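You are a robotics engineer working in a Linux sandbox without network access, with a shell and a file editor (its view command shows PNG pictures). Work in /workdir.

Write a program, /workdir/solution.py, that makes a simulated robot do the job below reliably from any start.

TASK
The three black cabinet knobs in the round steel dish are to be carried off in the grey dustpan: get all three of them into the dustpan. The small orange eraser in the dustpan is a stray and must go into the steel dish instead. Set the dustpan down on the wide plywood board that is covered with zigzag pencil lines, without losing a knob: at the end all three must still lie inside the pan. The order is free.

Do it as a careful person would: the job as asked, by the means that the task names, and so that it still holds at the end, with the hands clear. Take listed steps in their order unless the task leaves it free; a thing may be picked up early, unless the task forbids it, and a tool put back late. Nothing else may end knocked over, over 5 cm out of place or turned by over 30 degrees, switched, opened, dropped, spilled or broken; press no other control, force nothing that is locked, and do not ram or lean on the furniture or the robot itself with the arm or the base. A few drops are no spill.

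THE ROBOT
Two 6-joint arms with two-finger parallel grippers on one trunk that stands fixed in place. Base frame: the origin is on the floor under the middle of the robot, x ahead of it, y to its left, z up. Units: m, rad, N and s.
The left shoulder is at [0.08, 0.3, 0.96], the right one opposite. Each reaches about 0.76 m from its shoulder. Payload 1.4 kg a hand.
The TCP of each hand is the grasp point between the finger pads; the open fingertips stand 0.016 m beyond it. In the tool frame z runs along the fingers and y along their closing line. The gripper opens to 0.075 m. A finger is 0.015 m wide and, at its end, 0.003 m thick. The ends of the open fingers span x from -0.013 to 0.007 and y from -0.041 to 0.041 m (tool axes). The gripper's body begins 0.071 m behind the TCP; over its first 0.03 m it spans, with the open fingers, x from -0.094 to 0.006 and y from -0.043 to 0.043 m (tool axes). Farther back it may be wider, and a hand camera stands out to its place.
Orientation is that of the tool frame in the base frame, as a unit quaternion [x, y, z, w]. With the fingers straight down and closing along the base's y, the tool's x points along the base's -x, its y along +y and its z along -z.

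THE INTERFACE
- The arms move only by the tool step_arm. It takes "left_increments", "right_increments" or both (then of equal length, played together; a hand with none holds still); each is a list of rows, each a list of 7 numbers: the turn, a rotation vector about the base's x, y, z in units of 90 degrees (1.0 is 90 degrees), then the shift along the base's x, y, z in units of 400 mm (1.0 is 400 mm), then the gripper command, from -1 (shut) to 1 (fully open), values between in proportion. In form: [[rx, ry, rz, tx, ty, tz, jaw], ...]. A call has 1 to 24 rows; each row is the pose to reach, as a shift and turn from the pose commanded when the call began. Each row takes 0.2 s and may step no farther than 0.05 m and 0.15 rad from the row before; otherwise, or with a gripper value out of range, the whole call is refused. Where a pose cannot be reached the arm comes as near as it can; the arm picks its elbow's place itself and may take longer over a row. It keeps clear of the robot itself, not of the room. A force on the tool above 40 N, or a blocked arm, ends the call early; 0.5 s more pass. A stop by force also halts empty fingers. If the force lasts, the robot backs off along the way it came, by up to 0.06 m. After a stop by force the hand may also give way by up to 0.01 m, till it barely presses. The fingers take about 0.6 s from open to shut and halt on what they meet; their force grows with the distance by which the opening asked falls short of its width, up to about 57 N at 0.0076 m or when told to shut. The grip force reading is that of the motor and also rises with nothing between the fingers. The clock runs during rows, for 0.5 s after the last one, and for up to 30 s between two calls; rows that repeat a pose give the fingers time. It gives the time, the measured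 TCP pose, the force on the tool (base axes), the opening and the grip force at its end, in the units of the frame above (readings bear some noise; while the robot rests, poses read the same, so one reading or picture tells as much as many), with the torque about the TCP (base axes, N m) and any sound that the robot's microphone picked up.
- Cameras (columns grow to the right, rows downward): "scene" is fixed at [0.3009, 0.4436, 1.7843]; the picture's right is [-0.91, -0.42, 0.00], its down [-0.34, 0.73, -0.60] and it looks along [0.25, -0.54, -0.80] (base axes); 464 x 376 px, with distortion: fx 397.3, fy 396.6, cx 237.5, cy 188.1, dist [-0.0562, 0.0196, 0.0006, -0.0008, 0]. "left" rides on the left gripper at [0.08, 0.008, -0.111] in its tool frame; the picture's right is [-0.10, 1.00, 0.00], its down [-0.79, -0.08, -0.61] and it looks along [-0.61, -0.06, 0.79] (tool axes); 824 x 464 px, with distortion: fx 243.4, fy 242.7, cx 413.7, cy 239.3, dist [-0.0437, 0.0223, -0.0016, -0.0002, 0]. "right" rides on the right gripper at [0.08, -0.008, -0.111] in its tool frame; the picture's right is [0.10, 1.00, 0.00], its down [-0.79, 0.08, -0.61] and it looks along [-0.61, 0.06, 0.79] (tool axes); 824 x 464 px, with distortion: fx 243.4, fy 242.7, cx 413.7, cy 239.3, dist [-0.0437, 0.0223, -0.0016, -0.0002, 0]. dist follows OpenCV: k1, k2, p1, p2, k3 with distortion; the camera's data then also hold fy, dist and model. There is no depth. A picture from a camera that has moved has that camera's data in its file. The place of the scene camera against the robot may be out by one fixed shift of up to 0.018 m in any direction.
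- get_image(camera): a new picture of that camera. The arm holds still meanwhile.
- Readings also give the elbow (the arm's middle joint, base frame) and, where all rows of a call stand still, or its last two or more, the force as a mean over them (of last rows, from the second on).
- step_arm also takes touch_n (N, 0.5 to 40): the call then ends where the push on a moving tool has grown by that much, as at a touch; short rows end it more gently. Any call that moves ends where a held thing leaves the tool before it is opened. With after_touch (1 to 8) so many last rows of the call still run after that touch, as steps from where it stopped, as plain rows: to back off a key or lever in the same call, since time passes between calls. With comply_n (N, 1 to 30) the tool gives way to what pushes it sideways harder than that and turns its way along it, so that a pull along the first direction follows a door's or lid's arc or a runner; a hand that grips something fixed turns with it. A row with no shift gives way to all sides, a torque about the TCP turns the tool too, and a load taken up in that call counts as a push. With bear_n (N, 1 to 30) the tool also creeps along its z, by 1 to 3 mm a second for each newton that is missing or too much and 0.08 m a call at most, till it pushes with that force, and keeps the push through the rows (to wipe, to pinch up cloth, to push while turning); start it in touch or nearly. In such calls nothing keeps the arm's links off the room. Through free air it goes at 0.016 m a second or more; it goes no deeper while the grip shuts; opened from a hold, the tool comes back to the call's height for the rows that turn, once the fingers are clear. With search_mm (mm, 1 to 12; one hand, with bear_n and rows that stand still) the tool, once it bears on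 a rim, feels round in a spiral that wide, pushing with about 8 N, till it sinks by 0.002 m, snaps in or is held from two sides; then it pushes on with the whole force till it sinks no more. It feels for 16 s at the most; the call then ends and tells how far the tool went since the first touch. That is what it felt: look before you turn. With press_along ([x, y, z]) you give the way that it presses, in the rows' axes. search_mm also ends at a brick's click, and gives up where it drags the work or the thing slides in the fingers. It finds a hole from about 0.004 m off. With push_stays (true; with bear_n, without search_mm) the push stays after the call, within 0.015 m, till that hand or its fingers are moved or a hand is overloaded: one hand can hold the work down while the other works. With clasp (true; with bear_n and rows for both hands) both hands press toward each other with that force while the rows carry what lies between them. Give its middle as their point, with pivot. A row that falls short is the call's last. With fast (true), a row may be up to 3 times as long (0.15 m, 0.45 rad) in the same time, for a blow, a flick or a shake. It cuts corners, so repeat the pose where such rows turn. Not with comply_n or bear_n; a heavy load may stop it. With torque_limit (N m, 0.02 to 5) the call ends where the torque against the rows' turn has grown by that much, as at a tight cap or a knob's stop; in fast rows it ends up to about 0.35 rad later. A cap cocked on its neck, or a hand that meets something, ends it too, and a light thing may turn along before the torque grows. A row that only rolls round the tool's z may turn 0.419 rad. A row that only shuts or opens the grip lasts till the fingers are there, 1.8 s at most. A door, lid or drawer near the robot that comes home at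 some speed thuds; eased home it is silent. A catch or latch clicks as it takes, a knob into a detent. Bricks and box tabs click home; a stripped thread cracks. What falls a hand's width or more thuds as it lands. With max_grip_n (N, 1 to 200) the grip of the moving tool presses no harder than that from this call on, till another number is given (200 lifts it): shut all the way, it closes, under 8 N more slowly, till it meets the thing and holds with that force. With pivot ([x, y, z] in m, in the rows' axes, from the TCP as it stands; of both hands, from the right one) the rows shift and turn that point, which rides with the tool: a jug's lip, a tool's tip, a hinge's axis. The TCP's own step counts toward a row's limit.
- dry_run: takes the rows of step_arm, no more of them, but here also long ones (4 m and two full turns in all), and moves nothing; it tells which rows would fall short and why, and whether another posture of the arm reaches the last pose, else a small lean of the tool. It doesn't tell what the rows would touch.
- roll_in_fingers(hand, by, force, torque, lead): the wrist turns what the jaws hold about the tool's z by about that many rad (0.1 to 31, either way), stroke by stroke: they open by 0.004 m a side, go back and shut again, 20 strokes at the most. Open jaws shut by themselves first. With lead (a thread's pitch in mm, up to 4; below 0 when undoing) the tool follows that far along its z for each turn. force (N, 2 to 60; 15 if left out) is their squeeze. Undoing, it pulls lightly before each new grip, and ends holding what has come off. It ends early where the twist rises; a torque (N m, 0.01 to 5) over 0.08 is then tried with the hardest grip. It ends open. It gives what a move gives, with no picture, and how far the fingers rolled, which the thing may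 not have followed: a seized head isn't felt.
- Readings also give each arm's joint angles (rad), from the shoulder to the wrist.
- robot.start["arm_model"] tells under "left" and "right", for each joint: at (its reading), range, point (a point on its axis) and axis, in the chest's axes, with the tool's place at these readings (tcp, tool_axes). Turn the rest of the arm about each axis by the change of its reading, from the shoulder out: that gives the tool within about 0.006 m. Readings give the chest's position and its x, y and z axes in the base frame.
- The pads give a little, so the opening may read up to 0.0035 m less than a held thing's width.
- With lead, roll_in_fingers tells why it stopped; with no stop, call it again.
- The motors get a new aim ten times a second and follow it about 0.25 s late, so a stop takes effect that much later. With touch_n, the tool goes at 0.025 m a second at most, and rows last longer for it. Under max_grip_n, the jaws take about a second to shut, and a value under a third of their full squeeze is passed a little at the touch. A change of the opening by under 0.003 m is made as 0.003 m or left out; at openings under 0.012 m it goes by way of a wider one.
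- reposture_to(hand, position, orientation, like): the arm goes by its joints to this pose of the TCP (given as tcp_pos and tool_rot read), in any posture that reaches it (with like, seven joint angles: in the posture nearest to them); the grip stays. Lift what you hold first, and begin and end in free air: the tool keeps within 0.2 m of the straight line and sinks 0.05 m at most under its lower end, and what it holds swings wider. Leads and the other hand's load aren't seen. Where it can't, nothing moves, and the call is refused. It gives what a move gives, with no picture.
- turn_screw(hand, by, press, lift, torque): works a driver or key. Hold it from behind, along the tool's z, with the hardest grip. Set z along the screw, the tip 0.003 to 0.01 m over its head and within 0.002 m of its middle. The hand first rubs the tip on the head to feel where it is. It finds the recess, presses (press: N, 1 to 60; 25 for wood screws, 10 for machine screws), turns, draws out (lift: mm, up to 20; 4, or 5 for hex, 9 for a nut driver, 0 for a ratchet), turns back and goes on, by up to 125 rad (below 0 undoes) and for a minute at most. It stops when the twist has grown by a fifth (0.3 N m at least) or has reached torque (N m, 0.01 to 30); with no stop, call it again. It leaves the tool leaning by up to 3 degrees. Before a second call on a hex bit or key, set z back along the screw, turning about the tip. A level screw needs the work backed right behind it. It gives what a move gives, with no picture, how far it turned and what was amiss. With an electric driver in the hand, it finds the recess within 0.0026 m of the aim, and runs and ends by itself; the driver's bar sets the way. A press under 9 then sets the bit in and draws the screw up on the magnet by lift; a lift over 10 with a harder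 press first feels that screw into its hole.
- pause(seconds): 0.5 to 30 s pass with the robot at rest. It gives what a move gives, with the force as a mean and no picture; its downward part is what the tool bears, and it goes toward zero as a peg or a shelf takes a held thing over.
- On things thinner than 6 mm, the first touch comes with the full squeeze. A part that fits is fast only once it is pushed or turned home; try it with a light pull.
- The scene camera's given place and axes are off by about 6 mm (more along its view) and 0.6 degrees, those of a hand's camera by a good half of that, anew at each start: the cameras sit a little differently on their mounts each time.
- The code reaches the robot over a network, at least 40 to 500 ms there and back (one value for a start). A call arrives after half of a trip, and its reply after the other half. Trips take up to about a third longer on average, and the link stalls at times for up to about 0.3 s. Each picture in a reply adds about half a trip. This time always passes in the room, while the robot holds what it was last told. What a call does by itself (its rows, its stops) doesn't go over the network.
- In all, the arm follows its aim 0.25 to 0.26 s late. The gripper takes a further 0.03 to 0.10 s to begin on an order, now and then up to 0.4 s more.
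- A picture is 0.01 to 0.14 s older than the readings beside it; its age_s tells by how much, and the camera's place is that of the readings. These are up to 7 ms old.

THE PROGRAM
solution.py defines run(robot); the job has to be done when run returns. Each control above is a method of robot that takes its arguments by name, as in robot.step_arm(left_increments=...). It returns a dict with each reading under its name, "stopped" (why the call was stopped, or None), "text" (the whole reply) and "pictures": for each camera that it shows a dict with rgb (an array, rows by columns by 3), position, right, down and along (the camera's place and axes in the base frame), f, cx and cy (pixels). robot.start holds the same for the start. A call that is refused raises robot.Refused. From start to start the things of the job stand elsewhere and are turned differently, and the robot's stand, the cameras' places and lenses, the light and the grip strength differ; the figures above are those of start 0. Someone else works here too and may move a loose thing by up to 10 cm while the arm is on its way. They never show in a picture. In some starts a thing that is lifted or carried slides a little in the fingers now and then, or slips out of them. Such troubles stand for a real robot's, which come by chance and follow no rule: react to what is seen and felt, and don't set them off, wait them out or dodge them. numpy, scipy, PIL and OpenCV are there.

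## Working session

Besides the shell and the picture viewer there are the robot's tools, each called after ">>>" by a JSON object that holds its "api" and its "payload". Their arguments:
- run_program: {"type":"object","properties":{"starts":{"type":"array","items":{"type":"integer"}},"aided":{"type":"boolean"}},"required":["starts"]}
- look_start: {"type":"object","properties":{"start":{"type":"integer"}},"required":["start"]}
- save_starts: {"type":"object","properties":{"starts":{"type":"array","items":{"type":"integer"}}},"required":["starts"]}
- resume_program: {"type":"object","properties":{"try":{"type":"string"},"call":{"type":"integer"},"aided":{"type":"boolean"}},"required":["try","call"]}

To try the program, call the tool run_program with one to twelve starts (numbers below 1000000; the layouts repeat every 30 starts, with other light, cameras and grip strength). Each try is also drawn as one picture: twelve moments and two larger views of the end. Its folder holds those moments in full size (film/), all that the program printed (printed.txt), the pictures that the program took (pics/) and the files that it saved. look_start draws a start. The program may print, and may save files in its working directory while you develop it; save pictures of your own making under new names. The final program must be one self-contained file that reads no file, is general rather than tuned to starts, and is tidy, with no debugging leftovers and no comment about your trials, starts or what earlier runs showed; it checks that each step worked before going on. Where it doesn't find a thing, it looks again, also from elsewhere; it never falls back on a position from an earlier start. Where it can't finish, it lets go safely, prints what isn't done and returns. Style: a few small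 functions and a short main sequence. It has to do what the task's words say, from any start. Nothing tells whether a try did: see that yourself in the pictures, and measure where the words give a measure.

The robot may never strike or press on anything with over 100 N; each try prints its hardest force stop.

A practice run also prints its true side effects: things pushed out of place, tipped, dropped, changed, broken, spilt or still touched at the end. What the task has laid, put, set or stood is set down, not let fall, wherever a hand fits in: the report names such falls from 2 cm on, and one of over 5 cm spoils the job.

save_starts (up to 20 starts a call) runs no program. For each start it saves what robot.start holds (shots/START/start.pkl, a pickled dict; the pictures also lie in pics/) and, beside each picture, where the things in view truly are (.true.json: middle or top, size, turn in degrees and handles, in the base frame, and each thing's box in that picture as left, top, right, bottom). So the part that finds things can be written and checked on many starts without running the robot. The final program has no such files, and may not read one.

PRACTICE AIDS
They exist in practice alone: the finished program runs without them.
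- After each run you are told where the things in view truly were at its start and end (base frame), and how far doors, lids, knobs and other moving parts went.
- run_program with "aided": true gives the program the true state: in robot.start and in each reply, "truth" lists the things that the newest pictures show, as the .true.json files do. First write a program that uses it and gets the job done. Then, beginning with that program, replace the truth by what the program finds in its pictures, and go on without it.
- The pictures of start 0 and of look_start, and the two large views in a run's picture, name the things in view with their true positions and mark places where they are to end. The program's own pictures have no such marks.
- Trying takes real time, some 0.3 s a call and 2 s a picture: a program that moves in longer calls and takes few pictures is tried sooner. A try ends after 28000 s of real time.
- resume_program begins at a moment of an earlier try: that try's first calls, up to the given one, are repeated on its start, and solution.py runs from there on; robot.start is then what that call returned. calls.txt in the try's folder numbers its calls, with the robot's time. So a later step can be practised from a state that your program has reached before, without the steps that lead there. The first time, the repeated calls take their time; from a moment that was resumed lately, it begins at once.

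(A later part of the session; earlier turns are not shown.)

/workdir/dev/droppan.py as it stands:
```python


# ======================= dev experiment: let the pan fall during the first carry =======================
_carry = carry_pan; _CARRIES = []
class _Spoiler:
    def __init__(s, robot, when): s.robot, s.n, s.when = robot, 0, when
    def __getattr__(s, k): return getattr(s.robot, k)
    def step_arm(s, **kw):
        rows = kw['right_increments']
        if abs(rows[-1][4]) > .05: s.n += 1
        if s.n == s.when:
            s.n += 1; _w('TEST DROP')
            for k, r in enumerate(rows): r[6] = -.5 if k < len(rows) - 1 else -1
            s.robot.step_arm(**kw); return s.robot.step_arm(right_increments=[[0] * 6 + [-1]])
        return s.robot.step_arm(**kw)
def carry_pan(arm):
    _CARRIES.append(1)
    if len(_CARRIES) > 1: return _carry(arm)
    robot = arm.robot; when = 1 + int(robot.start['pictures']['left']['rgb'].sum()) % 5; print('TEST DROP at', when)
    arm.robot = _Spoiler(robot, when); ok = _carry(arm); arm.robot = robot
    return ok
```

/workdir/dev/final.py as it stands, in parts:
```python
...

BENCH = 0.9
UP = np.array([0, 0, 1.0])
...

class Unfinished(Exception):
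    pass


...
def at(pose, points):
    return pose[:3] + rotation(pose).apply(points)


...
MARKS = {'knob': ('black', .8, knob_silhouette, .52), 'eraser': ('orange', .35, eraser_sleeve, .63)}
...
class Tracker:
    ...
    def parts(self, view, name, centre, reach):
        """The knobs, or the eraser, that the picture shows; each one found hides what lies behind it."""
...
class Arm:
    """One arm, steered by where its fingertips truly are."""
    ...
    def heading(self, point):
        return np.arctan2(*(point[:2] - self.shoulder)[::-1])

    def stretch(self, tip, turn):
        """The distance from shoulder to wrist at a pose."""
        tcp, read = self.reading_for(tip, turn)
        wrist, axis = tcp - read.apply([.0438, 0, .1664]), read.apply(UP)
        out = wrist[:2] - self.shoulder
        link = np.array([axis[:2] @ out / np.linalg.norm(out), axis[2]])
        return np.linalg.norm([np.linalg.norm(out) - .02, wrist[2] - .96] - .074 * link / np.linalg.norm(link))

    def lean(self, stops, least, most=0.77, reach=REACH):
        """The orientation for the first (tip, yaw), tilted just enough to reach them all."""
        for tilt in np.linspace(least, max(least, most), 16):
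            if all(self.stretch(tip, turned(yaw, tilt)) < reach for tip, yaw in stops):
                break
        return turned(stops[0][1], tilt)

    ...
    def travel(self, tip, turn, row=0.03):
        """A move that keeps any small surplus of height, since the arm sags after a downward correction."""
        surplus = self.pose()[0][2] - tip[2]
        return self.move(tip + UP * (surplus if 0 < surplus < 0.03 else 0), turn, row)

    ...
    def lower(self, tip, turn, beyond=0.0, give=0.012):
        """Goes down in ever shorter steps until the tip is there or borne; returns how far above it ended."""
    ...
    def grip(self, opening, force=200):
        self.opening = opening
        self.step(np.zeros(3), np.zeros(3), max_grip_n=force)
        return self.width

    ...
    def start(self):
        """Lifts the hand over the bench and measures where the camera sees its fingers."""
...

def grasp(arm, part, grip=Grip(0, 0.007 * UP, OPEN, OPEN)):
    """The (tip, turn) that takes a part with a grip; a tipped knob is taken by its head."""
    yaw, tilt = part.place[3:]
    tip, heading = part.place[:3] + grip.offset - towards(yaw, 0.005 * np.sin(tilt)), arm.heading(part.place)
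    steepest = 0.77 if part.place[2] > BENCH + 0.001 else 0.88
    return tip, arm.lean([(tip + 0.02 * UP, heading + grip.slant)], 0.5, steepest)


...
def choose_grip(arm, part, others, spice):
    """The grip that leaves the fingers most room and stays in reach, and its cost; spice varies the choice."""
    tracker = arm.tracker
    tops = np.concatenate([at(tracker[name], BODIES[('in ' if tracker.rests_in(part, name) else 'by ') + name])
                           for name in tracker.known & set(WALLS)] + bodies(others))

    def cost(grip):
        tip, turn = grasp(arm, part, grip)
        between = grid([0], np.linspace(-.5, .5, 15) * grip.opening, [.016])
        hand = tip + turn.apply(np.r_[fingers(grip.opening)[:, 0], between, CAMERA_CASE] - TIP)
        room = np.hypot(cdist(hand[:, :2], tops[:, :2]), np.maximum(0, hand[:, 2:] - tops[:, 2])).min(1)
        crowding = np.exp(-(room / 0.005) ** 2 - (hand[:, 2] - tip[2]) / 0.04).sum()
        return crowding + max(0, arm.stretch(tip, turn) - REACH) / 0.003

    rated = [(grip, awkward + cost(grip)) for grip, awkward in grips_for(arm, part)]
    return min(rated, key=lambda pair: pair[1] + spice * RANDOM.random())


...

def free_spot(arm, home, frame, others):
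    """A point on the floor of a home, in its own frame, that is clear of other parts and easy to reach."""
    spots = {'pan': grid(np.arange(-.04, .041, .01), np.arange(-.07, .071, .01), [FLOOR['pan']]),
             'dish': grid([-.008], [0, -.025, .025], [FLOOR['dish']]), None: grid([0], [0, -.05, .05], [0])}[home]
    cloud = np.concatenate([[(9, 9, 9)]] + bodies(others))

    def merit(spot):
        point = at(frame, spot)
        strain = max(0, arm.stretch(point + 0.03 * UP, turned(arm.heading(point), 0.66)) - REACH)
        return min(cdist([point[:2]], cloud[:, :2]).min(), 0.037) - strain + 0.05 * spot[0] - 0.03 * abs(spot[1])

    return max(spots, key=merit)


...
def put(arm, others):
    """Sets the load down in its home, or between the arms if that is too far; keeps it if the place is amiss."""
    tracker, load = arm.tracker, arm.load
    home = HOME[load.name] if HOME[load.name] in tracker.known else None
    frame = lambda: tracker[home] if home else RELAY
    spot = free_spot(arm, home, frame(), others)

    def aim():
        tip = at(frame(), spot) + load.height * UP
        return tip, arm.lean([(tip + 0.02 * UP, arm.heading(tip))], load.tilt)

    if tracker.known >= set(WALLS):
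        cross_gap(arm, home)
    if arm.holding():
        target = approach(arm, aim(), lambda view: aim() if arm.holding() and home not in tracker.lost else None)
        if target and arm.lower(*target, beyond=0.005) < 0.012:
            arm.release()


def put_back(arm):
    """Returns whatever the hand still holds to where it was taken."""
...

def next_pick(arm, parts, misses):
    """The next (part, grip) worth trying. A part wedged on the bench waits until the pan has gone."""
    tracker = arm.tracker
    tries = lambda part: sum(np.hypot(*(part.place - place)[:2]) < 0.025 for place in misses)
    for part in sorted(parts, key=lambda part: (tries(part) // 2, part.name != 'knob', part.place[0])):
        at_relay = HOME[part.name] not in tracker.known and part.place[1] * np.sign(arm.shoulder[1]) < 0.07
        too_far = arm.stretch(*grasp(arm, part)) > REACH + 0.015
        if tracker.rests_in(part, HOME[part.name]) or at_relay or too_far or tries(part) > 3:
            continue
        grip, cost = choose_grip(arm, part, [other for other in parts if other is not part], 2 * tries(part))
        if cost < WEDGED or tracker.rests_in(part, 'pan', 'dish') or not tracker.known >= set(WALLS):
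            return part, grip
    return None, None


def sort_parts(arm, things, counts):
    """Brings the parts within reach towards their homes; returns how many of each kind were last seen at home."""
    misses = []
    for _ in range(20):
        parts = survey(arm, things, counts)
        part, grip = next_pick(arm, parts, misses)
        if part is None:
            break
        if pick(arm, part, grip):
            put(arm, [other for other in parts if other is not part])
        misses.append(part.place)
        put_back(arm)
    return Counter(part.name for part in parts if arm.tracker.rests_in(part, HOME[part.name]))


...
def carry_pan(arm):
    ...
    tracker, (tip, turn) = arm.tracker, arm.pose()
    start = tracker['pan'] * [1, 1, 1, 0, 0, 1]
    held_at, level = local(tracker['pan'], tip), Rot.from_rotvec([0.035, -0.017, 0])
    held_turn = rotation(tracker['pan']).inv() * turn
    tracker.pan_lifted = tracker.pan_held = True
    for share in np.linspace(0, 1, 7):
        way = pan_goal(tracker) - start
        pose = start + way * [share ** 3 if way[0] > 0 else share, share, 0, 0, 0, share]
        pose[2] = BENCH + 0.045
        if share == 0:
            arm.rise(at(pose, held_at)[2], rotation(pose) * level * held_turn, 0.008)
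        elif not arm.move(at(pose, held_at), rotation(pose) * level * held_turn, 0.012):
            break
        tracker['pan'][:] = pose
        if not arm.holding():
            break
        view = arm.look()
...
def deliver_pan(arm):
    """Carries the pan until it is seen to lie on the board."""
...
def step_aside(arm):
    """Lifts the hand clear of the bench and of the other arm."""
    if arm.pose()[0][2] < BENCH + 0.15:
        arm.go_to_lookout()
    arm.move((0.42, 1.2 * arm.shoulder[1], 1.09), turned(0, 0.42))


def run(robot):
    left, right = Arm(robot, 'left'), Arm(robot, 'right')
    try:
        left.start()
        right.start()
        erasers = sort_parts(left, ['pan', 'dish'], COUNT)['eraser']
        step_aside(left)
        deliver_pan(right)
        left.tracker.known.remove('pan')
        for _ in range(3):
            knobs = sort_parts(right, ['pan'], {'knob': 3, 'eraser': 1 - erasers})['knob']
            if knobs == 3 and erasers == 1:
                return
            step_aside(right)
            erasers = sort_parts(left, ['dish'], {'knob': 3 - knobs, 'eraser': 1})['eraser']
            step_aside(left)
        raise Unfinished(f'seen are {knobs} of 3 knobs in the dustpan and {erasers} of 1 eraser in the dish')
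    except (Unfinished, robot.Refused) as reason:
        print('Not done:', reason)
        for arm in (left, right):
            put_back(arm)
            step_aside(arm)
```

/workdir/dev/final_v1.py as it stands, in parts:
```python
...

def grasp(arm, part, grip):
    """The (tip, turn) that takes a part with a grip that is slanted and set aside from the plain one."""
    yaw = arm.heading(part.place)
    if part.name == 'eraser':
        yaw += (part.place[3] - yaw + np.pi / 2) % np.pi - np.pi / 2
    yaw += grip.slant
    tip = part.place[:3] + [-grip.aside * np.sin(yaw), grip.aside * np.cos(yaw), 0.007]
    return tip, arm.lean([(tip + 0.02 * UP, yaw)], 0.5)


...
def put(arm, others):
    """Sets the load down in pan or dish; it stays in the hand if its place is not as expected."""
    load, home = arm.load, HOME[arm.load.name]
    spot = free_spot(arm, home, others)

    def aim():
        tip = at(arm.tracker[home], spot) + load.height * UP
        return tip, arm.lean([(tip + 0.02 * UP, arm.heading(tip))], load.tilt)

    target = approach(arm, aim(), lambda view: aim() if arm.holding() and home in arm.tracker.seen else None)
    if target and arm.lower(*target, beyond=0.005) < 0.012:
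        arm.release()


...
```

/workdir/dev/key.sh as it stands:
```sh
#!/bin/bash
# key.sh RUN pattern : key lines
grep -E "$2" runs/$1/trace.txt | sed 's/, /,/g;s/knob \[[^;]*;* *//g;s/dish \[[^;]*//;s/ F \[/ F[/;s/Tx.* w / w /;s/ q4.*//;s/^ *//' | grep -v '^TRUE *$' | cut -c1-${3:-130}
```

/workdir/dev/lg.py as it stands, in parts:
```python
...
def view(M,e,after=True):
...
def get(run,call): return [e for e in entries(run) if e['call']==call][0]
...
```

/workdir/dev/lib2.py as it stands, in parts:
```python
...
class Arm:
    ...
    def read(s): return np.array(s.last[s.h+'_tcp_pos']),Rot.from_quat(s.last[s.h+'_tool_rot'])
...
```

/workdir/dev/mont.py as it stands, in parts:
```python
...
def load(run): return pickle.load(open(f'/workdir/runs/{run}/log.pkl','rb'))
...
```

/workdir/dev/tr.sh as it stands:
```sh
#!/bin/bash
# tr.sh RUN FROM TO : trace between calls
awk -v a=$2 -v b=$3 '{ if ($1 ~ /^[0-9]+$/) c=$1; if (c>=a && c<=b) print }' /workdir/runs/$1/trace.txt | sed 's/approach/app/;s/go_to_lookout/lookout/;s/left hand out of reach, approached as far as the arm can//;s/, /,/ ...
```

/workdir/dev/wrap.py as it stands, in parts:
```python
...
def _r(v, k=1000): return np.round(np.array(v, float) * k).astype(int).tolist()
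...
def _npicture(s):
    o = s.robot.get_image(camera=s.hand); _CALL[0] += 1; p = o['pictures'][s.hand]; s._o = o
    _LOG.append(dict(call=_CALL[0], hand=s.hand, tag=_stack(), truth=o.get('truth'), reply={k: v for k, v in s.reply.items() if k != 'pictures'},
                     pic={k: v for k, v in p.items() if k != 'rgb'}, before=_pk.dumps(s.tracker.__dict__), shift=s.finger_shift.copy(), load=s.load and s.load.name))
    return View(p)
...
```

>>> {"api": "run_program", "payload": {"starts": [10,13,15,19,21,24,28,29], "aided": true}}

```text
start 10: the program ran to its end; ended at 215 s after 206 calls; force stops 0; side effects: none; picture: runs/016_start10/film.png
truly, at the start (base frame, m): cabinet knob middle [0.54, 0.215, 0.926], turned 0.0 degrees; dustpan middle [0.598, -0.02, 0.932], turned -180.0 degrees; cabinet knob middle [0.54, 0.165, 0.926], turned 0.0 degrees; eraser middle [0.6, 0.05, 0.909], turned 0.0 degrees; steel parts dish middle [0.565, 0.19, 0.921], turned 0.0 degrees; cabinet knob middle [0.59, 0.19, 0.926], turned 0.0 degrees; dustpan top [0.56, -0.02, 0.905], turned -180.0 degrees; penciled shelf panel middle [0.572, -0.438, 0.909], turned 85.0 degrees; second nail middle [0.798, -0.184, 0.958], slid to 0.0 (shut 0.0, open 0.026); vise jaw middle [0.526, 0.7, 0.961], slid to 0.05 (shut 0.0, open 0.08); trim strip middle [0.795, -0.124, 0.941], turned -87.0 degrees; first cleat screw middle [0.825, 0.223, 0.945], slid to 0.0 (shut 0.0, open 0.024); cleat middle [0.819, 0.153, 0.927], turned -95.0 degrees; pine batten middle [0.807, -0.12, 0.919], turned -94.0 degrees
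truly, at the end (base frame, m): cabinet knob middle [0.528, -0.437, 0.934], turned -5.0 degrees; dustpan middle [0.58, -0.448, 0.95], turned 165.0 degrees; cabinet knob middle [0.514, -0.387, 0.935], turned -72.0 degrees; eraser middle [0.572, 0.187, 0.92], turned -12.0 degrees; steel parts dish middle [0.565, 0.19, 0.921], turned 0.0 degrees; cabinet knob middle [0.493, -0.464, 0.935], turned -41.0 degrees; dustpan top [0.543, -0.438, 0.923], turned 165.0 degrees; penciled shelf panel middle [0.572, -0.439, 0.909], turned 85.0 degrees; vise handle middle [0.417, 0.7, 0.946], turned to -0.0 degrees (shut 0.0, open 360.0); vise jaw middle [0.526, 0.7, 0.961], slid to 0.05 (shut 0.0, open 0.08); cordless drill chuck middle [0.848, 0.46, 1.102], turned to 0.0 degrees (shut 0.0, open 360.0); trim strip middle [0.795, -0.124, 0.941], turned -87.0 degrees
truly, parts that move: second nail slides from 0 (shut) to 26 (open) mm: 0 at the start, 0 to 0 on the way, 0 at the end; vise jaw slides from 0 (shut) to 80 (open) mm: 50 at the start, 50 to 50 on the way, 50 at the end; first cleat screw slides from 0 (shut) to 24 (open) mm: 0 at the start, 0 to 0 on the way, 0 at the end; second cleat screw slides from 0 (shut) to 24 (open) mm: 0 at the start, 0 to 0 on the way, 0 at the end; first nail slides from 0 (shut) to 26 (open) mm: 0 at the start, 0 to 0 on the way, 0 at the end; cordless drill chuck turns from 0 (shut) to 360 (open) degrees: 0 at the start, 0 to 0 on the way, 0 at the end; cordless drill trigger slides from 0 (shut) to 8 (open) mm: -0 at the start, -0 to -0 on the way, -0 at the end; vise handle turns from 0 (shut) to 360 (open) degrees: -0 at the start, -0 to -0 on the way, -0 at the end
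TEST DROP at 3
The pan slipped out of the fingers.
calls 205 real 380s lost 0 picks 4 backs 0 searches 4 far 0

start 13: the program ran to its end; ended at 218 s after 202 calls; force stops 0; side effects: none; picture: runs/016_start13/film.png
truly, at the start (base frame, m): cabinet knob middle [0.54, 0.265, 0.926], turned 0.0 degrees; dustpan middle [0.598, 0.03, 0.932], turned -180.0 degrees; cabinet knob middle [0.54, 0.215, 0.926], turned 0.0 degrees; eraser middle [0.6, 0.1, 0.909], turned 0.0 degrees; steel parts dish middle [0.565, 0.24, 0.921], turned 0.0 degrees; cabinet knob middle [0.59, 0.24, 0.926], turned 0.0 degrees; dustpan top [0.56, 0.03, 0.905], turned -180.0 degrees; penciled shelf panel middle [0.61, -0.276, 0.909], turned -87.0 degrees; second nail middle [0.798, -0.134, 0.958], slid to 0.0 (shut 0.0, open 0.026)
truly, at the end (base frame, m): cabinet knob middle [0.586, -0.29, 0.934], turned -12.0 degrees; dustpan middle [0.628, -0.287, 0.95], turned 162.0 degrees; cabinet knob middle [0.635, -0.279, 0.934], turned -86.0 degrees; eraser middle [0.57, 0.237, 0.92], turned -6.0 degrees; steel parts dish middle [0.565, 0.24, 0.921], turned 0.0 degrees; cabinet knob middle [0.573, -0.239, 0.934], turned -39.0 degrees; dustpan top [0.592, -0.275, 0.923], turned 162.0 degrees; penciled shelf panel middle [0.61, -0.276, 0.909], turned -87.0 degrees; trim strip middle [0.795, -0.074, 0.941], turned -87.0 degrees; vise handle middle [0.417, 0.75, 0.946], turned to -0.0 degrees (shut 0.0, open 360.0); vise jaw middle [0.526, 0.75, 0.961], slid to 0.05 (shut 0.0, open 0.08); pine batten middle [0.807, -0.07, 0.919], turned -94.0 degrees
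truly, parts that move: second nail slides from 0 (shut) to 26 (open) mm: 0 at the start, 0 to 0 on the way, 0 at the end; second cleat screw slides from 0 (shut) to 24 (open) mm: 0 at the start, 0 to 0 on the way, 0 at the end; first cleat screw slides from 0 (shut) to 24 (open) mm: 0 at the start, 0 to 0 on the way, 0 at the end; first nail slides from 0 (shut) to 26 (open) mm: 0 at the start, 0 to 0 on the way, 0 at the end; cordless drill chuck turns from 0 (shut) to 360 (open) degrees: 0 at the start, 0 to 0 on the way, 0 at the end; cordless drill trigger slides from 0 (shut) to 8 (open) mm: -0 at the start, -0 to -0 on the way, -0 at the end; vise handle turns from 0 (shut) to 360 (open) degrees: -0 at the start, -0 to -0 on the way, -0 at the end; vise jaw slides from 0 (shut) to 80 (open) mm: 50 at the start, 50 to 50 on the way, 50 at the end
TEST DROP at 5
The pan slipped out of the fingers.
calls 201 real 378s lost 1 picks 4 backs 0 searches 5 far 1

start 15: the program ran to its end; ended at 241 s after 200 calls; force stops 0; side effects: dustpan was dropped, not set down; picture: runs/016_start15/film.png
truly, at the start (base frame, m): cabinet knob middle [0.54, 0.215, 0.926], turned 0.0 degrees; dustpan middle [0.598, -0.02, 0.932], turned -180.0 degrees; cabinet knob middle [0.54, 0.165, 0.926], turned 0.0 degrees; eraser middle [0.6, 0.05, 0.909], turned 0.0 degrees; steel parts dish middle [0.565, 0.19, 0.921], turned 0.0 degrees; cabinet knob middle [0.59, 0.19, 0.926], turned 0.0 degrees; dustpan top [0.56, -0.02, 0.905], turned -180.0 degrees; penciled shelf panel middle [0.684, -0.413, 0.909], turned 2.0 degrees; vise handle middle [0.417, 0.7, 0.946], turned to -0.0 degrees (shut 0.0, open 360.0); second nail middle [0.798, -0.184, 0.958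], slid to 0.0 (shut 0.0, open 0.026); vise jaw middle [0.526, 0.7, 0.961], slid to 0.05 (shut 0.0, open 0.08); first cleat screw middle [0.825, 0.223, 0.945], slid to 0.0 (shut 0.0, open 0.024); trim strip middle [0.795, -0.124, 0.941], turned -87.0 degrees; cleat middle [0.819, 0.153, 0.927], turned -95.0 degrees; pine batten middle [0.807, -0.12, 0.919], turned -94.0 degrees
truly, at the end (base frame, m): cabinet knob middle [0.643, -0.439, 0.934], turned -8.0 degrees; dustpan middle [0.703, -0.423, 0.95], turned 164.0 degrees; cabinet knob middle [0.688, -0.407, 0.934], turned -74.0 degrees; eraser middle [0.573, 0.186, 0.92], turned -12.0 degrees; steel parts dish middle [0.565, 0.19, 0.921], turned 0.0 degrees; cabinet knob middle [0.632, -0.382, 0.935], turned -38.0 degrees; dustpan top [0.666, -0.413, 0.923], turned 164.0 degrees; penciled shelf panel middle [0.684, -0.413, 0.909], turned 2.0 degrees; vise handle middle [0.417, 0.7, 0.946], turned to -0.0 degrees (shut 0.0, open 360.0); vise jaw middle [0.526, 0.7, 0.961], slid to 0.05 (shut 0.0, open 0.08); cordless drill chuck middle [0.848, 0.46, 1.102], turned to 0.0 degrees (shut 0.0, open 360.0)
truly, parts that move: vise handle turns from 0 (shut) to 360 (open) degrees: -0 at the start, -0 to -0 on the way, -0 at the end; second nail slides from 0 (shut) to 26 (open) mm: 0 at the start, 0 to 0 on the way, 0 at the end; vise jaw slides from 0 (shut) to 80 (open) mm: 50 at the start, 50 to 50 on the way, 50 at the end; first cleat screw slides from 0 (shut) to 24 (open) mm: 0 at the start, 0 to 0 on the way, 0 at the end; second cleat screw slides from 0 (shut) to 24 (open) mm: 0 at the start, 0 to 0 on the way, 0 at the end; first nail slides from 0 (shut) to 26 (open) mm: 0 at the start, 0 to 0 on the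 way, 0 at the end; cordless drill chuck turns from 0 (shut) to 360 (open) degrees: 0 at the start, 0 to 0 on the way, 0 at the end; cordless drill trigger slides from 0 (shut) to 8 (open) mm: -0 at the start, -0 to -0 on the way, -0 at the end
TEST DROP at 3
The pan slipped out of the fingers.
calls 199 real 399s lost 1 picks 4 backs 0 searches 5 far 3

start 19: the program ran to its end; ended at 183 s after 201 calls; force stops 0; side effects: none; picture: runs/016_start19/film.png
truly, at the start (base frame, m): cabinet knob middle [0.54, 0.315, 0.926], turned 0.0 degrees; dustpan middle [0.598, 0.08, 0.932], turned -180.0 degrees; cabinet knob middle [0.54, 0.265, 0.926], turned 0.0 degrees; eraser middle [0.6, 0.15, 0.909], turned 0.0 degrees; steel parts dish middle [0.565, 0.29, 0.921], turned 0.0 degrees; cabinet knob middle [0.59, 0.29, 0.926], turned 0.0 degrees; dustpan top [0.56, 0.08, 0.905], turned -180.0 degrees; penciled shelf panel middle [0.575, -0.259, 0.909], turned -82.0 degrees; cleat middle [0.819, 0.253, 0.927], turned -95.0 degrees; first cleat screw middle [0.825, 0.323, 0.945], slid to 0.0 (shut 0.0, open 0.024); second cleat screw middle [0.812, 0.184, 0.945], slid to 0.0 (shut 0.0, open 0.024); shelf end middle [0.844, 0.26, 0.909], turned -84.0 degrees
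truly, at the end (base frame, m): cabinet knob middle [0.535, -0.255, 0.934], turned 2.0 degrees; dustpan middle [0.584, -0.269, 0.95], turned 164.0 degrees; cabinet knob middle [0.588, -0.27, 0.934], turned -67.0 degrees; eraser middle [0.571, 0.287, 0.92], turned -1.0 degrees; steel parts dish middle [0.565, 0.29, 0.921], turned 0.0 degrees; cabinet knob middle [0.562, -0.309, 0.934], turned -41.0 degrees; dustpan top [0.548, -0.258, 0.923], turned 164.0 degrees; penciled shelf panel middle [0.575, -0.259, 0.909], turned -82.0 degrees; second nail middle [0.798, -0.084, 0.958], slid to 0.0 (shut 0.0, open 0.026); trim strip middle [0.795, -0.024, 0.941], turned -87.0 degrees; first cleat screw middle [0.825, 0.323, 0.945], slid to 0.0 (shut 0.0, open 0.024); pine batten middle [0.807, -0.02, 0.919], turned -94.0 degrees
truly, parts that move: first cleat screw slides from 0 (shut) to 24 (open) mm: 0 at the start, 0 to 0 on the way, 0 at the end; second cleat screw slides from 0 (shut) to 24 (open) mm: 0 at the start, 0 to 0 on the way, 0 at the end; first nail slides from 0 (shut) to 26 (open) mm: 0 at the start, 0 to 0 on the way, 0 at the end; second nail slides from 0 (shut) to 26 (open) mm: 0 at the start, 0 to 0 on the way, 0 at the end; cordless drill chuck turns from 0 (shut) to 360 (open) degrees: 0 at the start, 0 to 0 on the way, 0 at the end
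TEST DROP at 3
The pan slipped out of the fingers.
calls 200 real 322s lost 0 picks 4 backs 0 searches 4 far 0

start 21: the program ran to its end; ended at 212 s after 220 calls; force stops 0; side effects: none; picture: runs/016_start21/film.png
truly, at the start (base frame, m): cabinet knob middle [0.59, 0.315, 0.926], turned 0.0 degrees; dustpan middle [0.648, 0.08, 0.932], turned -180.0 degrees; cabinet knob middle [0.59, 0.265, 0.926], turned 0.0 degrees; eraser middle [0.65, 0.15, 0.909], turned 0.0 degrees; steel parts dish middle [0.615, 0.29, 0.921], turned 0.0 degrees; cabinet knob middle [0.64, 0.29, 0.926], turned 0.0 degrees; dustpan top [0.61, 0.08, 0.905], turned -180.0 degrees; penciled shelf panel middle [0.669, -0.257, 0.909], turned -94.0 degrees
truly, at the end (base frame, m): cabinet knob middle [0.645, -0.241, 0.934], turned -30.0 degrees; dustpan middle [0.688, -0.269, 0.95], turned 163.0 degrees; cabinet knob middle [0.613, -0.288, 0.934], turned -67.0 degrees; eraser middle [0.615, 0.29, 0.92], turned -1.0 degrees; steel parts dish middle [0.615, 0.29, 0.921], turned 0.0 degrees; cabinet knob middle [0.631, -0.189, 0.935], turned -35.0 degrees; dustpan top [0.652, -0.258, 0.923], turned 163.0 degrees; penciled shelf panel middle [0.669, -0.257, 0.909], turned -94.0 degrees
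truly, parts that move: cordless drill chuck turns from 0 (shut) to 360 (open) degrees: 0 at the start, 0 to 0 on the way, 0 at the end; second cleat screw slides from 0 (shut) to 24 (open) mm: 0 at the start, 0 to 0 on the way, 0 at the end; first cleat screw slides from 0 (shut) to 24 (open) mm: 0 at the start, 0 to 0 on the way, 0 at the end; first nail slides from 0 (shut) to 26 (open) mm: 0 at the start, 0 to 0 on the way, 0 at the end; second nail slides from 0 (shut) to 26 (open) mm: 0 at the start, 0 to 0 on the way, 0 at the end; cordless drill trigger slides from 0 (shut) to 8 (open) mm: -0 at the start, -0 to -0 on the way, -0 at the end
TEST DROP at 1
The pan slipped out of the fingers.
calls 219 real 361s lost 0 picks 4 backs 0 searches 5 far 1

start 24: the program ran to its end; ended at 298 s after 219 calls; force stops 0; side effects: none; picture: runs/016_start24/film.png
truly, at the start (base frame, m): cabinet knob middle [0.59, 0.315, 0.926], turned 0.0 degrees; dustpan middle [0.648, 0.08, 0.932], turned -180.0 degrees; cabinet knob middle [0.59, 0.265, 0.926], turned 0.0 degrees; eraser middle [0.65, 0.15, 0.909], turned 0.0 degrees; steel parts dish middle [0.615, 0.29, 0.921], turned 0.0 degrees; cabinet knob middle [0.64, 0.29, 0.926], turned 0.0 degrees; dustpan top [0.61, 0.08, 0.905], turned -180.0 degrees; penciled shelf panel middle [0.634, -0.328, 0.909], turned 75.0 degrees
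truly, at the end (base frame, m): cabinet knob middle [0.609, -0.327, 0.934], turned -9.0 degrees; dustpan middle [0.653, -0.345, 0.95], turned 162.0 degrees; cabinet knob middle [0.573, -0.371, 0.934], turned -36.0 degrees; eraser middle [0.617, 0.291, 0.92], turned -1.0 degrees; steel parts dish middle [0.615, 0.29, 0.921], turned 0.0 degrees; cabinet knob middle [0.596, -0.284, 0.934], turned -39.0 degrees; dustpan top [0.617, -0.332, 0.923], turned 162.0 degrees; penciled shelf panel middle [0.634, -0.328, 0.909], turned 75.0 degrees
truly, parts that move: cordless drill chuck turns from 0 (shut) to 360 (open) degrees: 0 at the start, 0 to 0 on the way, 0 at the end; first cleat screw slides from 0 (shut) to 24 (open) mm: 0 at the start, 0 to 0 on the way, 0 at the end; second cleat screw slides from 0 (shut) to 24 (open) mm: 0 at the start, 0 to 0 on the way, 0 at the end; first nail slides from 0 (shut) to 26 (open) mm: 0 at the start, 0 to 0 on the way, 0 at the end; second nail slides from 0 (shut) to 26 (open) mm: 0 at the start, 0 to 0 on the way, 0 at the end; cordless drill trigger slides from 0 (shut) to 8 (open) mm: -0 at the start, -0 to -0 on the way, -0 at the end
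TEST DROP at 3
The pan slipped out of the fingers.
calls 218 real 433s lost 1 picks 4 backs 0 searches 5 far 0

start 28: the program ran to its end; ended at 238 s after 224 calls; force stops 0; side effects: none; picture: runs/016_start28/film.png
truly, at the start (base frame, m): cabinet knob middle [0.54, 0.265, 0.926], turned 0.0 degrees; dustpan middle [0.598, 0.03, 0.932], turned -180.0 degrees; cabinet knob middle [0.54, 0.215, 0.926], turned 0.0 degrees; eraser middle [0.6, 0.1, 0.909], turned 0.0 degrees; steel parts dish middle [0.565, 0.24, 0.921], turned 0.0 degrees; cabinet knob middle [0.59, 0.24, 0.926], turned 0.0 degrees; dustpan top [0.56, 0.03, 0.905], turned -180.0 degrees; penciled shelf panel middle [0.654, -0.349, 0.909], turned 168.0 degrees; second nail middle [0.798, -0.134, 0.958], slid to 0.0 (shut 0.0, open 0.026)
truly, at the end (base frame, m): cabinet knob middle [0.608, -0.331, 0.934], turned -52.0 degrees; dustpan middle [0.668, -0.365, 0.95], turned 162.0 degrees; cabinet knob middle [0.653, -0.355, 0.934], turned -85.0 degrees; eraser middle [0.575, 0.236, 0.92], turned -7.0 degrees; steel parts dish middle [0.565, 0.24, 0.921], turned 0.0 degrees; cabinet knob middle [0.597, -0.385, 0.934], turned -47.0 degrees; dustpan top [0.632, -0.353, 0.923], turned 162.0 degrees; penciled shelf panel middle [0.654, -0.349, 0.909], turned 168.0 degrees; vise handle middle [0.417, 0.75, 0.946], turned to -0.0 degrees (shut 0.0, open 360.0); vise jaw middle [0.526, 0.75, 0.961], slid to 0.05 (shut 0.0, open 0.08)
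truly, parts that move: second nail slides from 0 (shut) to 26 (open) mm: 0 at the start, 0 to 0 on the way, 0 at the end; second cleat screw slides from 0 (shut) to 24 (open) mm: 0 at the start, 0 to 0 on the way, 0 at the end; first cleat screw slides from 0 (shut) to 24 (open) mm: 0 at the start, 0 to 0 on the way, 0 at the end; first nail slides from 0 (shut) to 26 (open) mm: 0 at the start, 0 to 0 on the way, 0 at the end; cordless drill chuck turns from 0 (shut) to 360 (open) degrees: 0 at the start, 0 to 0 on the way, 0 at the end; cordless drill trigger slides from 0 (shut) to 8 (open) mm: -0 at the start, -0 to -0 on the way, -0 at the end; vise handle turns from 0 (shut) to 360 (open) degrees: -0 at the start, -0 to -0 on the way, -0 at the end; vise jaw slides from 0 (shut) to 80 (open) mm: 50 at the start, 50 to 50 on the way, 50 at the end
TEST DROP at 5
The pan slipped out of the fingers.
calls 223 real 419s lost 1 picks 4 backs 0 searches 5 far 1

start 29: the program ran to its end; ended at 268 s after 203 calls; force stops 0; side effects: none; picture: runs/016_start29/film.png
truly, at the start (base frame, m): cabinet knob middle [0.54, 0.215, 0.926], turned 0.0 degrees; dustpan middle [0.598, -0.02, 0.932], turned -180.0 degrees; cabinet knob middle [0.54, 0.165, 0.926], turned 0.0 degrees; eraser middle [0.6, 0.05, 0.909], turned 0.0 degrees; steel parts dish middle [0.565, 0.19, 0.921], turned 0.0 degrees; cabinet knob middle [0.59, 0.19, 0.926], turned 0.0 degrees; dustpan top [0.56, -0.02, 0.905], turned -180.0 degrees; penciled shelf panel middle [0.637, -0.309, 0.909], turned -89.0 degrees; second nail middle [0.798, -0.184, 0.958], slid to 0.0 (shut 0.0, open 0.026); vise jaw middle [0.526, 0.7, 0.961], slid to 0.05 (shut 0.0, open 0.08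); trim strip middle [0.795, -0.124, 0.941], turned -87.0 degrees; first cleat screw middle [0.825, 0.223, 0.945], slid to 0.0 (shut 0.0, open 0.024); pine batten middle [0.807, -0.12, 0.919], turned -94.0 degrees
truly, at the end (base frame, m): cabinet knob middle [0.602, -0.255, 0.934], turned -3.0 degrees; dustpan middle [0.657, -0.321, 0.95], turned 163.0 degrees; cabinet knob middle [0.603, -0.3, 0.934], turned -79.0 degrees; eraser middle [0.569, 0.185, 0.92], turned -11.0 degrees; steel parts dish middle [0.565, 0.19, 0.921], turned 0.0 degrees; cabinet knob middle [0.571, -0.333, 0.935], turned -45.0 degrees; dustpan top [0.62, -0.31, 0.923], turned 163.0 degrees; penciled shelf panel middle [0.637, -0.309, 0.909], turned -89.0 degrees; vise jaw middle [0.526, 0.7, 0.961], slid to 0.05 (shut 0.0, open 0.08)
truly, parts that move: second nail slides from 0 (shut) to 26 (open) mm: 0 at the start, 0 to 0 on the way, 0 at the end; vise jaw slides from 0 (shut) to 80 (open) mm: 50 at the start, 50 to 50 on the way, 50 at the end; first cleat screw slides from 0 (shut) to 24 (open) mm: 0 at the start, 0 to 0 on the way, 0 at the end; second cleat screw slides from 0 (shut) to 24 (open) mm: 0 at the start, 0 to 0 on the way, 0 at the end; first nail slides from 0 (shut) to 26 (open) mm: 0 at the start, 0 to 0 on the way, 0 at the end; cordless drill chuck turns from 0 (shut) to 360 (open) degrees: 0 at the start, 0 to 0 on the way, 0 at the end; cordless drill trigger slides from 0 (shut) to 8 (open) mm: -0 at the start, -0 to -0 on the way, -0 at the end; vise handle turns from 0 (shut) to 360 (open) degrees: -0 at the start, -0 to -0 on the way, -0 at the end
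TEST DROP at 1
The pan slipped out of the fingers.
calls 202 real 405s lost 1 picks 4 backs 0 searches 5 far 0
```

```bash
cd /workdir; for s in 15 10 21; do echo == $s; dev/key.sh 016_start$s "TRUE.*pan|TEST|LOWERED|take_pan/grip|carry_pan/release|SEARCH" | sed 's/eraser[^;]*;* *//;s/TRUE //;s/d \[0,0,0\] //;s/carry_pan\///g' | awk '/take_pan/{f=1} f' | paste -sd'|' | cut -c1-1300; done
```

```text
== 15
149 179s r take_pan/grip at [588,-135,923] [0,50] F[0,0,2]  w 0.0028|pan [600,-21,973] y180 t1|pan [602,-80,989] y176 t3|pan [604,-151,982] y174 t3|TEST DROP|159 194s r release/grip at [594,-324,1006] [-4,57] F[-5,2,-2]  w 0.0339|pan [605,-152,932] y173 t0|SEARCH pan True board [688,-406,900] y181 t0 pan [573,-143,897] y-6 t0|LOWERED [-1,0,0]|170 208s r take_pan/grip at [580,-266,926] [-7,50] F[-1,-1,0]  w 0.0028|pan [603,-155,942] y172 t4|pan [608,-196,943] y169 t5|pan [609,-242,944] y168 t5|pan [617,-287,947] y166 t6|pan [640,-329,951] y164 t4|pan [658,-377,951] y164 t1|pan [699,-419,950] y164 t0|LOWERED [7,-4,25]|pan [703,-423,950] y164 t0|192 233s r release/grip at [649,-532,949] [-18,49] F[-3,1,0]  w 0.0343
== 10
152 159s r take_pan/grip at [581,-143,929] [0,34] F[0,0,2]  w 0.0029|pan [598,-22,976] y-180 t1|pan [597,-90,987] y177 t2|pan [597,-164,983] y174 t2|TEST DROP|162 173s r release/grip at [570,-343,995] [-1,39] F[0,0,0]  w 0.0339|pan [597,-163,932] y174 t0|LOWERED [1,0,1]|173 184s r take_pan/grip at [569,-304,928] [-8,33] F[-2,1,1]  w 0.0029|pan [596,-174,977] y175 t1; board [572,-439,909] y85 t0|pan [594,-211,981] y173 t2|pan [589,-262,980] y172 t3|pan [586,-306,992] y171 t4|pan [584,-354,979] y169 t2|pan [584,-400,980] y167 t2|pan [581,-446,981] y166 t2|LOWERED [1,1,0]|pan [580,-448,950] y165 t0|199 209s r release/grip at [534,-573,946] [-18,34] F[-1,0,-1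]  w 0.0338
== 21
161 155s r take_pan/grip at [629,-42,919] [1,51] F[-1,0,0]  w 0.0028|pan [645,76,976] y-180 t1|TEST DROP|168 164s r release/grip at [635,-85,1008] [3,59] F[0,0,0]  w 0.034|pan [646,77,932] y-180 t0|SEARCH pan True board [677,-253,900] y87 t0 pan [606,80,899] y2 t0|LOWERED [0,-1,-2]|182 178s r take_pan/grip at [631,-44,926] [2,52] F[-2,0,2]  w 0.0028|pan [645,75,975] y-179 t1|pan [643,22,984] y177 t1|pan [646,-38,981] y175 t1|pan [646,-95,981] y172 t2|pan [657,-153,983] y168 t2|pan [664,-211,982] y166 t2|pan [689,-267,991] y163 t3|LOWERED [1,0,-1]|pan [688,-269,951] y163 t0|212 206s r release/grip at [638,-378,943] [-17,52] F[-2,0,2]  w 0.0338|pan [688,-269,950] y163 t0
```

```bash
cd /workdir; dev/tr.sh 016_start15 146 192 200 | grep -v TRUE | sed 's/Tx [-0-9.]* //;s/right hand out of reach.*/FAR/' | cut -c1-150
```

```text
146 176s r take_pan/reached/lower d [1,0,-4] at [588,-133,930] [0,50] F [-1,0,2] w 0.0339 q4 1.60  
147 177s r take_pan/reached/lower d [0,-1,-4] at [588,-134,924] [0,50] F [4,2,1] w 0.0339 q4 1.62  
      LOWERED [0,0,-4]
149 179s r take_pan/grip d [0,0,0] at [588,-135,923] [0,50] F [0,0,2] w 0.0028 q4 1.62  
150 181s r carry_pan/carry_pan/rise d [0,0,45] at [578,-140,933] [-1,46] F [-3,-1,-6] w 0.0028 q4 1.56  
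151 183s r carry_pan/carry_pan/rise d [9,4,34] at [581,-142,952] [0,48] F [0,1,-5] w 0.0028 q4 1.54  
152 184s r carry_pan/carry_pan/rise d [6,7,15] at [588,-138,966] [1,51] F [7,4,-3] w 0.0028 q4 1.53  
153    LOOK [{'B': (0.93,78)}] err [-1,-2,-2] [-34,15,6] board [690,-408,900] y181 t0 pan? [569,-14,945] y0 t0 1.9s
154 186s r carry_pan/carry_pan d [-6,-63,3] at [584,-195,978] [-1,52] F [5,2,-3] w 0.0028 q4 1.64  
155    LOOK [{'B': (0.91,94)}] err [-2,-1,-3] [-33,17,9] board [692,-407,900] y181 t0 pan? [569,-79,945] y-2 t0 2.8s
156 189s r carry_pan/carry_pan d [-4,-72,-8] at [579,-265,969] [-4,51] F [3,2,-3] w 0.0028 q4 1.72  
157    LOOK [{'B': (0.9,116)}] err [-2,1,-3] [-29,20,12] board [694,-407,900] y182 t0 pan? [572,-145,945] y-5 t0 2.5s
TEST DROP
158 193s r carry_pan/carry_pan d [4,-69,-1] at [594,-324,1006] [-4,57] F [-4,0,-2] w 0.0 q4 1.70  
159 194s r carry_pan/carry_pan/release/grip d [0,0,0] at [594,-324,1006] [-4,57] F [-5,2,-2] w 0.0339 q4 1.70  
160 197s r survey/lookout d [-144,126,93] at [440,-201,1093] [8,24] F [-8,-3,-9] w 0.0745 q4 0.89  
161    LOOK [{'B': (0.82,77),'P': (0.53,192)},{'B': (0.93,77)}] err [0,0,1] [-31,9,16] board [688,-406,900] y181 t0 pan! [582,-210,918] y-8 t0 3.1s
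      SEARCH pan True board [688,-406,900] y181 t0 pan [573,-143,897] y-6 t0
162 201s r take_pan/app/travel d [103,-61,-118] at [555,-261,994] [-7,49] F [2,-1,4] w 0.0347 q4 1.70  
163    LOOK [{'B': (0.88,126),'P': (0.93,109)}] err [-3,1,-1] [-30,19,11] board [691,-408,900] y182 t0 pan [574,-144,899] y-6 t0 1.6s
164 203s r take_pan/app d [21,-4,-28] at [574,-264,958] [-7,49] F [-2,1,2] w 0.0347 q4 1.73  
165    LOOK [{'B': (0.87,118),'P': (0.89,106)}] err [-3,1,-1] [-29,20,10] board [691,-408,900] y181 t0 pan [574,-144,899] y-6 t0 3.0s
166 205s r take_pan/reached/lower d [6,-1,-20] at [581,-265,939] [-7,51] F [6,0,3] w 0.0347 q4 1.78  
167 206s r take_pan/reached/lower d [-1,0,-7] at [580,-266,933] [-7,50] F [-4,1,1] w 0.0347 q4 1.79  
168 207s r take_pan/reached/lower d [0,0,-4] at [579,-266,928] [-7,50] F [-1,0,1] w 0.0347 q4 1.80  
      LOWERED [-1,0,0]
170 208s r take_pan/grip d [0,0,0] at [580,-266,926] [-7,50] F [-1,-1,0] w 0.0028 q4 1.80  
171 210s r carry_pan/carry_pan/rise d [0,0,45] at [575,-268,952] [-6,49] F [7,2,0] w 0.0024 q4 1.73  
172 212s r carry_pan/carry_pan/rise d [4,2,19] at [575,-266,958] [-5,49] F [0,0,-5] w 0.0024 q4 1.72  
173 213s r carry_pan/carry_pan/rise d [4,0,13] at [576,-266,966] [-5,50] F [0,0,-4] w 0.0024 q4 1.72  
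174 214s r carry_pan/carry_pan/rise d [4,0,5] at [579,-266,971] [-5,51] F [3,0,-3] w 0.0021 q4 1.72  
175    LOOK [{'B': (0.9,116)}] err [-3,1,-2] [-27,22,9] board [692,-408,900] y182 t0 pan? [574,-144,945] y-6 t0 2.3s
176 216s r carry_pan/carry_pan d [-3,-43,2] at [579,-307,975] [-6,52] F [6,0,-1] w 0.0024 q4 1.74  
177    LOOK [{'B': (0.94,77)}] err [-3,2,-2] [-24,24,11] board [693,-408,900] y182 t0 pan? [575,-188,945] y-8 t0 1.9s
178 218s r carry_pan/carry_pan d [-3,-47,-3] at [576,-352,976] [-8,52] F [8,1,-2] w 0.0024 q4 1.74  
179    LOOK [{'B': (0.94,61)}] err [-3,1,-2] [-21,24,12] board [693,-408,900] y182 t0 pan? [578,-232,945] y-10 t0 1.9s
180 220s r carry_pan/carry_pan d [4,-46,-4] at [580,-397,979] [-10,53] F [-10,2,-4] w 0.0024 q4 1.69  
181    LOOK [{'B': (0.94,50)}] err [-2,2,-3] [-19,25,12] board [693,-409,900] y182 t0 pan? [587,-276,945] y-12 t0 2.1s
182 223s r carry_pan/carry_pan d [13,-45,-7] at [599,-439,980] [-11,53] F [-9,3,-3] w 0.0021 q4 1.54  
183    LOOK [{'B': (0.95,38)}] err [-2,2,-3] [-17,26,11] board [692,-410,900] y182 t0 pan? [604,-321,945] y-13 t0 3.6s
184 225s r carry_pan/carry_pan d [18,-48,-8] at [618,-488,972] [-13,51] F [-12,6,-5] w 0.0021 q4 1.32  
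185    LOOK [{'B': (0.94,17)}] err [-2,3,-3] [-16,26,11] board [692,-412,900] y182 t0 pan? [631,-366,945] y-15 t0 1.6s
186 227s r carry_pan/carry_pan d [37,-44,0] at [657,-531,971] [-15,51] F [1,1,-1] w 0.0021 q4 0.88  
187    LOOK [] err [-2,2,-3] [-18,24,11] board? [692,-412,900] y182 t0 pan? [672,-412,945] y-17 t0 2.2s
188 229s r carry_pan/carry_pan/lower d [-2,0,-18] at [663,-535,972] [-16,53] F [6,-2,4] w 0.0021 q4 0.91  
189 230s r carry_pan/carry_pan/lower d [-7,3,-17] at [663,-536,971] [-17,54] F [7,-3,5] w 0.0021 q4 0.94  
190 231s r carry_pan/carry_pan/lower d [-7,4,-16] at [662,-536,969] [-17,54] F [-10,4,0] w 0.0021 q4 0.94  
      LOWERED [7,-4,25]
192 233s r carry_pan/carry_pan/release/grip d [0,0,0] at [649,-532,949] [-18,49] F [-3,1,0] w 0.0343 q4 0.96  
```

```bash
cd /workdir; python - <<'E'
s=open('dev/final.py').read()
def rep(a,b,n=1):
    global s
    assert s.count(a)==n,(a,s.count(a))
    s=s.replace(a,b)
a=s.index("BENCH = 0.9"); b=s.index("class Unfinished")
s=s[:a]+'''BENCH = 0.9                     # height of the bench top
UP = np.array([0, 0, 1.0])
TIP = np.array([0, 0, 0.012])   # the middle between the fingertips, in the tool frame
OPEN = 0.075
REACH = 0.492                   # from shoulder to wrist, with the elbow still bent
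WEDGED = 7                      # a grip that costs more leaves the fingers no room
ROW = {'pan': 1, 'dish': 2, 'board': 3}
FLOOR = {'board': 0.018, 'dish': 0.014, 'pan': 0.0035}
HOME = {'knob': 'pan', 'eraser': 'dish'}
COUNT = {'knob': 3, 'eraser': 1}
RELAY = np.array([0.585, 0, BENCH, 0, 0, 0])    # a spot that both arms reach
WALL_GRIPS = np.array([(x, -0.12, 0.028) for x in (0.02, 0.045, 0)])    # on the pan's right wall, in its frame
LOOKOUTS = {'left': [(.44, .22, 1.09, -.14), (.47, .1, 1.06, -.3), (.46, .33, 1.07, -.3), (.4, .2, 1.13, 0)],
            'right': [(.44, -.2, 1.09, .14), (.45, -.36, 1.09, 0), (.47, -.1, 1.06, .3), (.4, -.28, 1.13, -.15)]}
RANDOM = np.random.default_rng(0)

Part = namedtuple('Part', 'name place score')
Grip = namedtuple('Grip', 'slant offset opening width')
Load = namedtuple('Load', 'name height tilt origin')
PLAIN_GRIP = Grip(0, 0.007 * UP, OPEN, OPEN)


'''+s[b:]
rep('''class Unfinished(Exception):
    pass
''','''class Unfinished(Exception):
    """A part of the job could not be done."""
''')
rep("def grasp(arm, part, grip=Grip(0, 0.007 * UP, OPEN, OPEN)):","def grasp(arm, part, grip):")
rep("arm.stretch(*grasp(arm, part))","arm.stretch(*grasp(arm, part, PLAIN_GRIP))")
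rep('''    frame = lambda: tracker[home] if home else RELAY
    spot = free_spot(arm, home, frame(), others)

    def aim():
        tip = at(frame(), spot) + load.height * UP
''','''    spot = free_spot(arm, home, others)

    def aim():
        tip = at(frame_of(tracker, home), spot) + load.height * UP
''')
rep('''def free_spot(arm, home, frame, others):''','''def frame_of(tracker, home):
    return tracker[home] if home else RELAY


def free_spot(arm, home, others):''')
rep("point = at(frame, spot)","point = at(frame_of(arm.tracker, home), spot)")
rep('''    tracker = arm.tracker
    tries = lambda part: sum(np.hypot(*(part.place - place)[:2]) < 0.025 for place in misses)
    for part in sorted(''','''    def tries(part):
        return sum(np.hypot(*(part.place - place)[:2]) < 0.025 for place in tried)

    tracker = arm.tracker
    for part in sorted(''')
rep("def next_pick(arm, parts, misses):","def next_pick(arm, parts, tried):")
rep('''    misses = []
    for _ in range(20):''','''    tried = []
    for _ in range(20):''')
rep("next_pick(arm, parts, misses)","next_pick(arm, parts, tried)")
rep("misses.append(part.place)","tried.append(part.place)")
rep("pose[2] = BENCH + 0.045","pose[2] = BENCH + 0.04")
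a=s.index("def run(robot)")
s=s[:a]+'''def gather_strays(left, right, erasers):
    """Counts the knobs in the delivered pan; the arms pass any part that went astray by way of the bench."""
    left.tracker.known.remove('pan')
    for _ in range(3):
        knobs = sort_parts(right, ['pan'], {'knob': 3, 'eraser': 1 - erasers})['knob']
        if knobs < 3 or not erasers:
            step_aside(right)
            erasers = sort_parts(left, ['dish'], {'knob': 3 - knobs, 'eraser': 1})['eraser']
            step_aside(left)
        if knobs == 3 and erasers:
            return
    raise Unfinished(f'only {knobs} of 3 knobs are seen in the dustpan and {erasers} of 1 eraser in the dish')


def run(robot):
    left, right = Arm(robot, 'left'), Arm(robot, 'right')
    try:
        left.start()
        right.start()
        at_home = sort_parts(left, ['pan', 'dish'], COUNT)
        step_aside(left)
        deliver_pan(right)
        gather_strays(left, right, at_home['eraser'])
    except (Unfinished, robot.Refused) as reason:
        print('Not done:', reason)
        for arm in (left, right):
            put_back(arm)
            step_aside(arm)
'''
open('dev/final.py','w').write(s)
E
awk 'length>120' dev/final.py
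cat > dev/stray.py <<'E'


# ======================= dev experiment: lose the first knob beside the dish =======================
_put = put; _LOST = []
def put(arm, others):
    if _LOST: return _put(arm, others)
    _LOST.append(1); seed = int(arm.robot.start['pictures']['left']['rgb'].sum()); x = (-.048, .05, .065)[seed % 3]
    tip = arm.tracker['dish'][:3] + [x, -.071, .072]; turn = arm.lean([(tip - .02 * UP, arm.heading(tip))], arm.load.tilt)
    arm.travel(tip, turn); arm.lower(tip - .03 * UP, turn); arm.grip(.04); arm.load = None
    _npicture(arm); print('TEST DROP', x, [(_r(np.array(t['centre']) - arm.tracker['dish'][:3]), t['tilt']) for t in arm._o['truth'] if 'knob' in t['name']])
E
cat dev/final.py dev/wrap.py dev/stray.py > solution.py; python -c "import ast;ast.parse(open('solution.py').read())"
cd dev; python - <<'E'
from t22 import *
e=get('015_start112',12); v,t=view(M,e)
for name in ('knob','eraser'):
    print([a.shape if hasattr(a,'shape') else a for a in M.MARKS[name][2](np.zeros((0,5)),v.eye)])
    print(t.parts(v,name,t['dish'][:2]+[0,-.08],(.002,.002)), t.parts(v,name,(2,2),(.02,.02)))
E
```

```text
[(0, 30, 3), (0, 30, 3), (0, 30)]
[] []
[(0, 16, 3), (0, 16, 3), True]
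[] []
```

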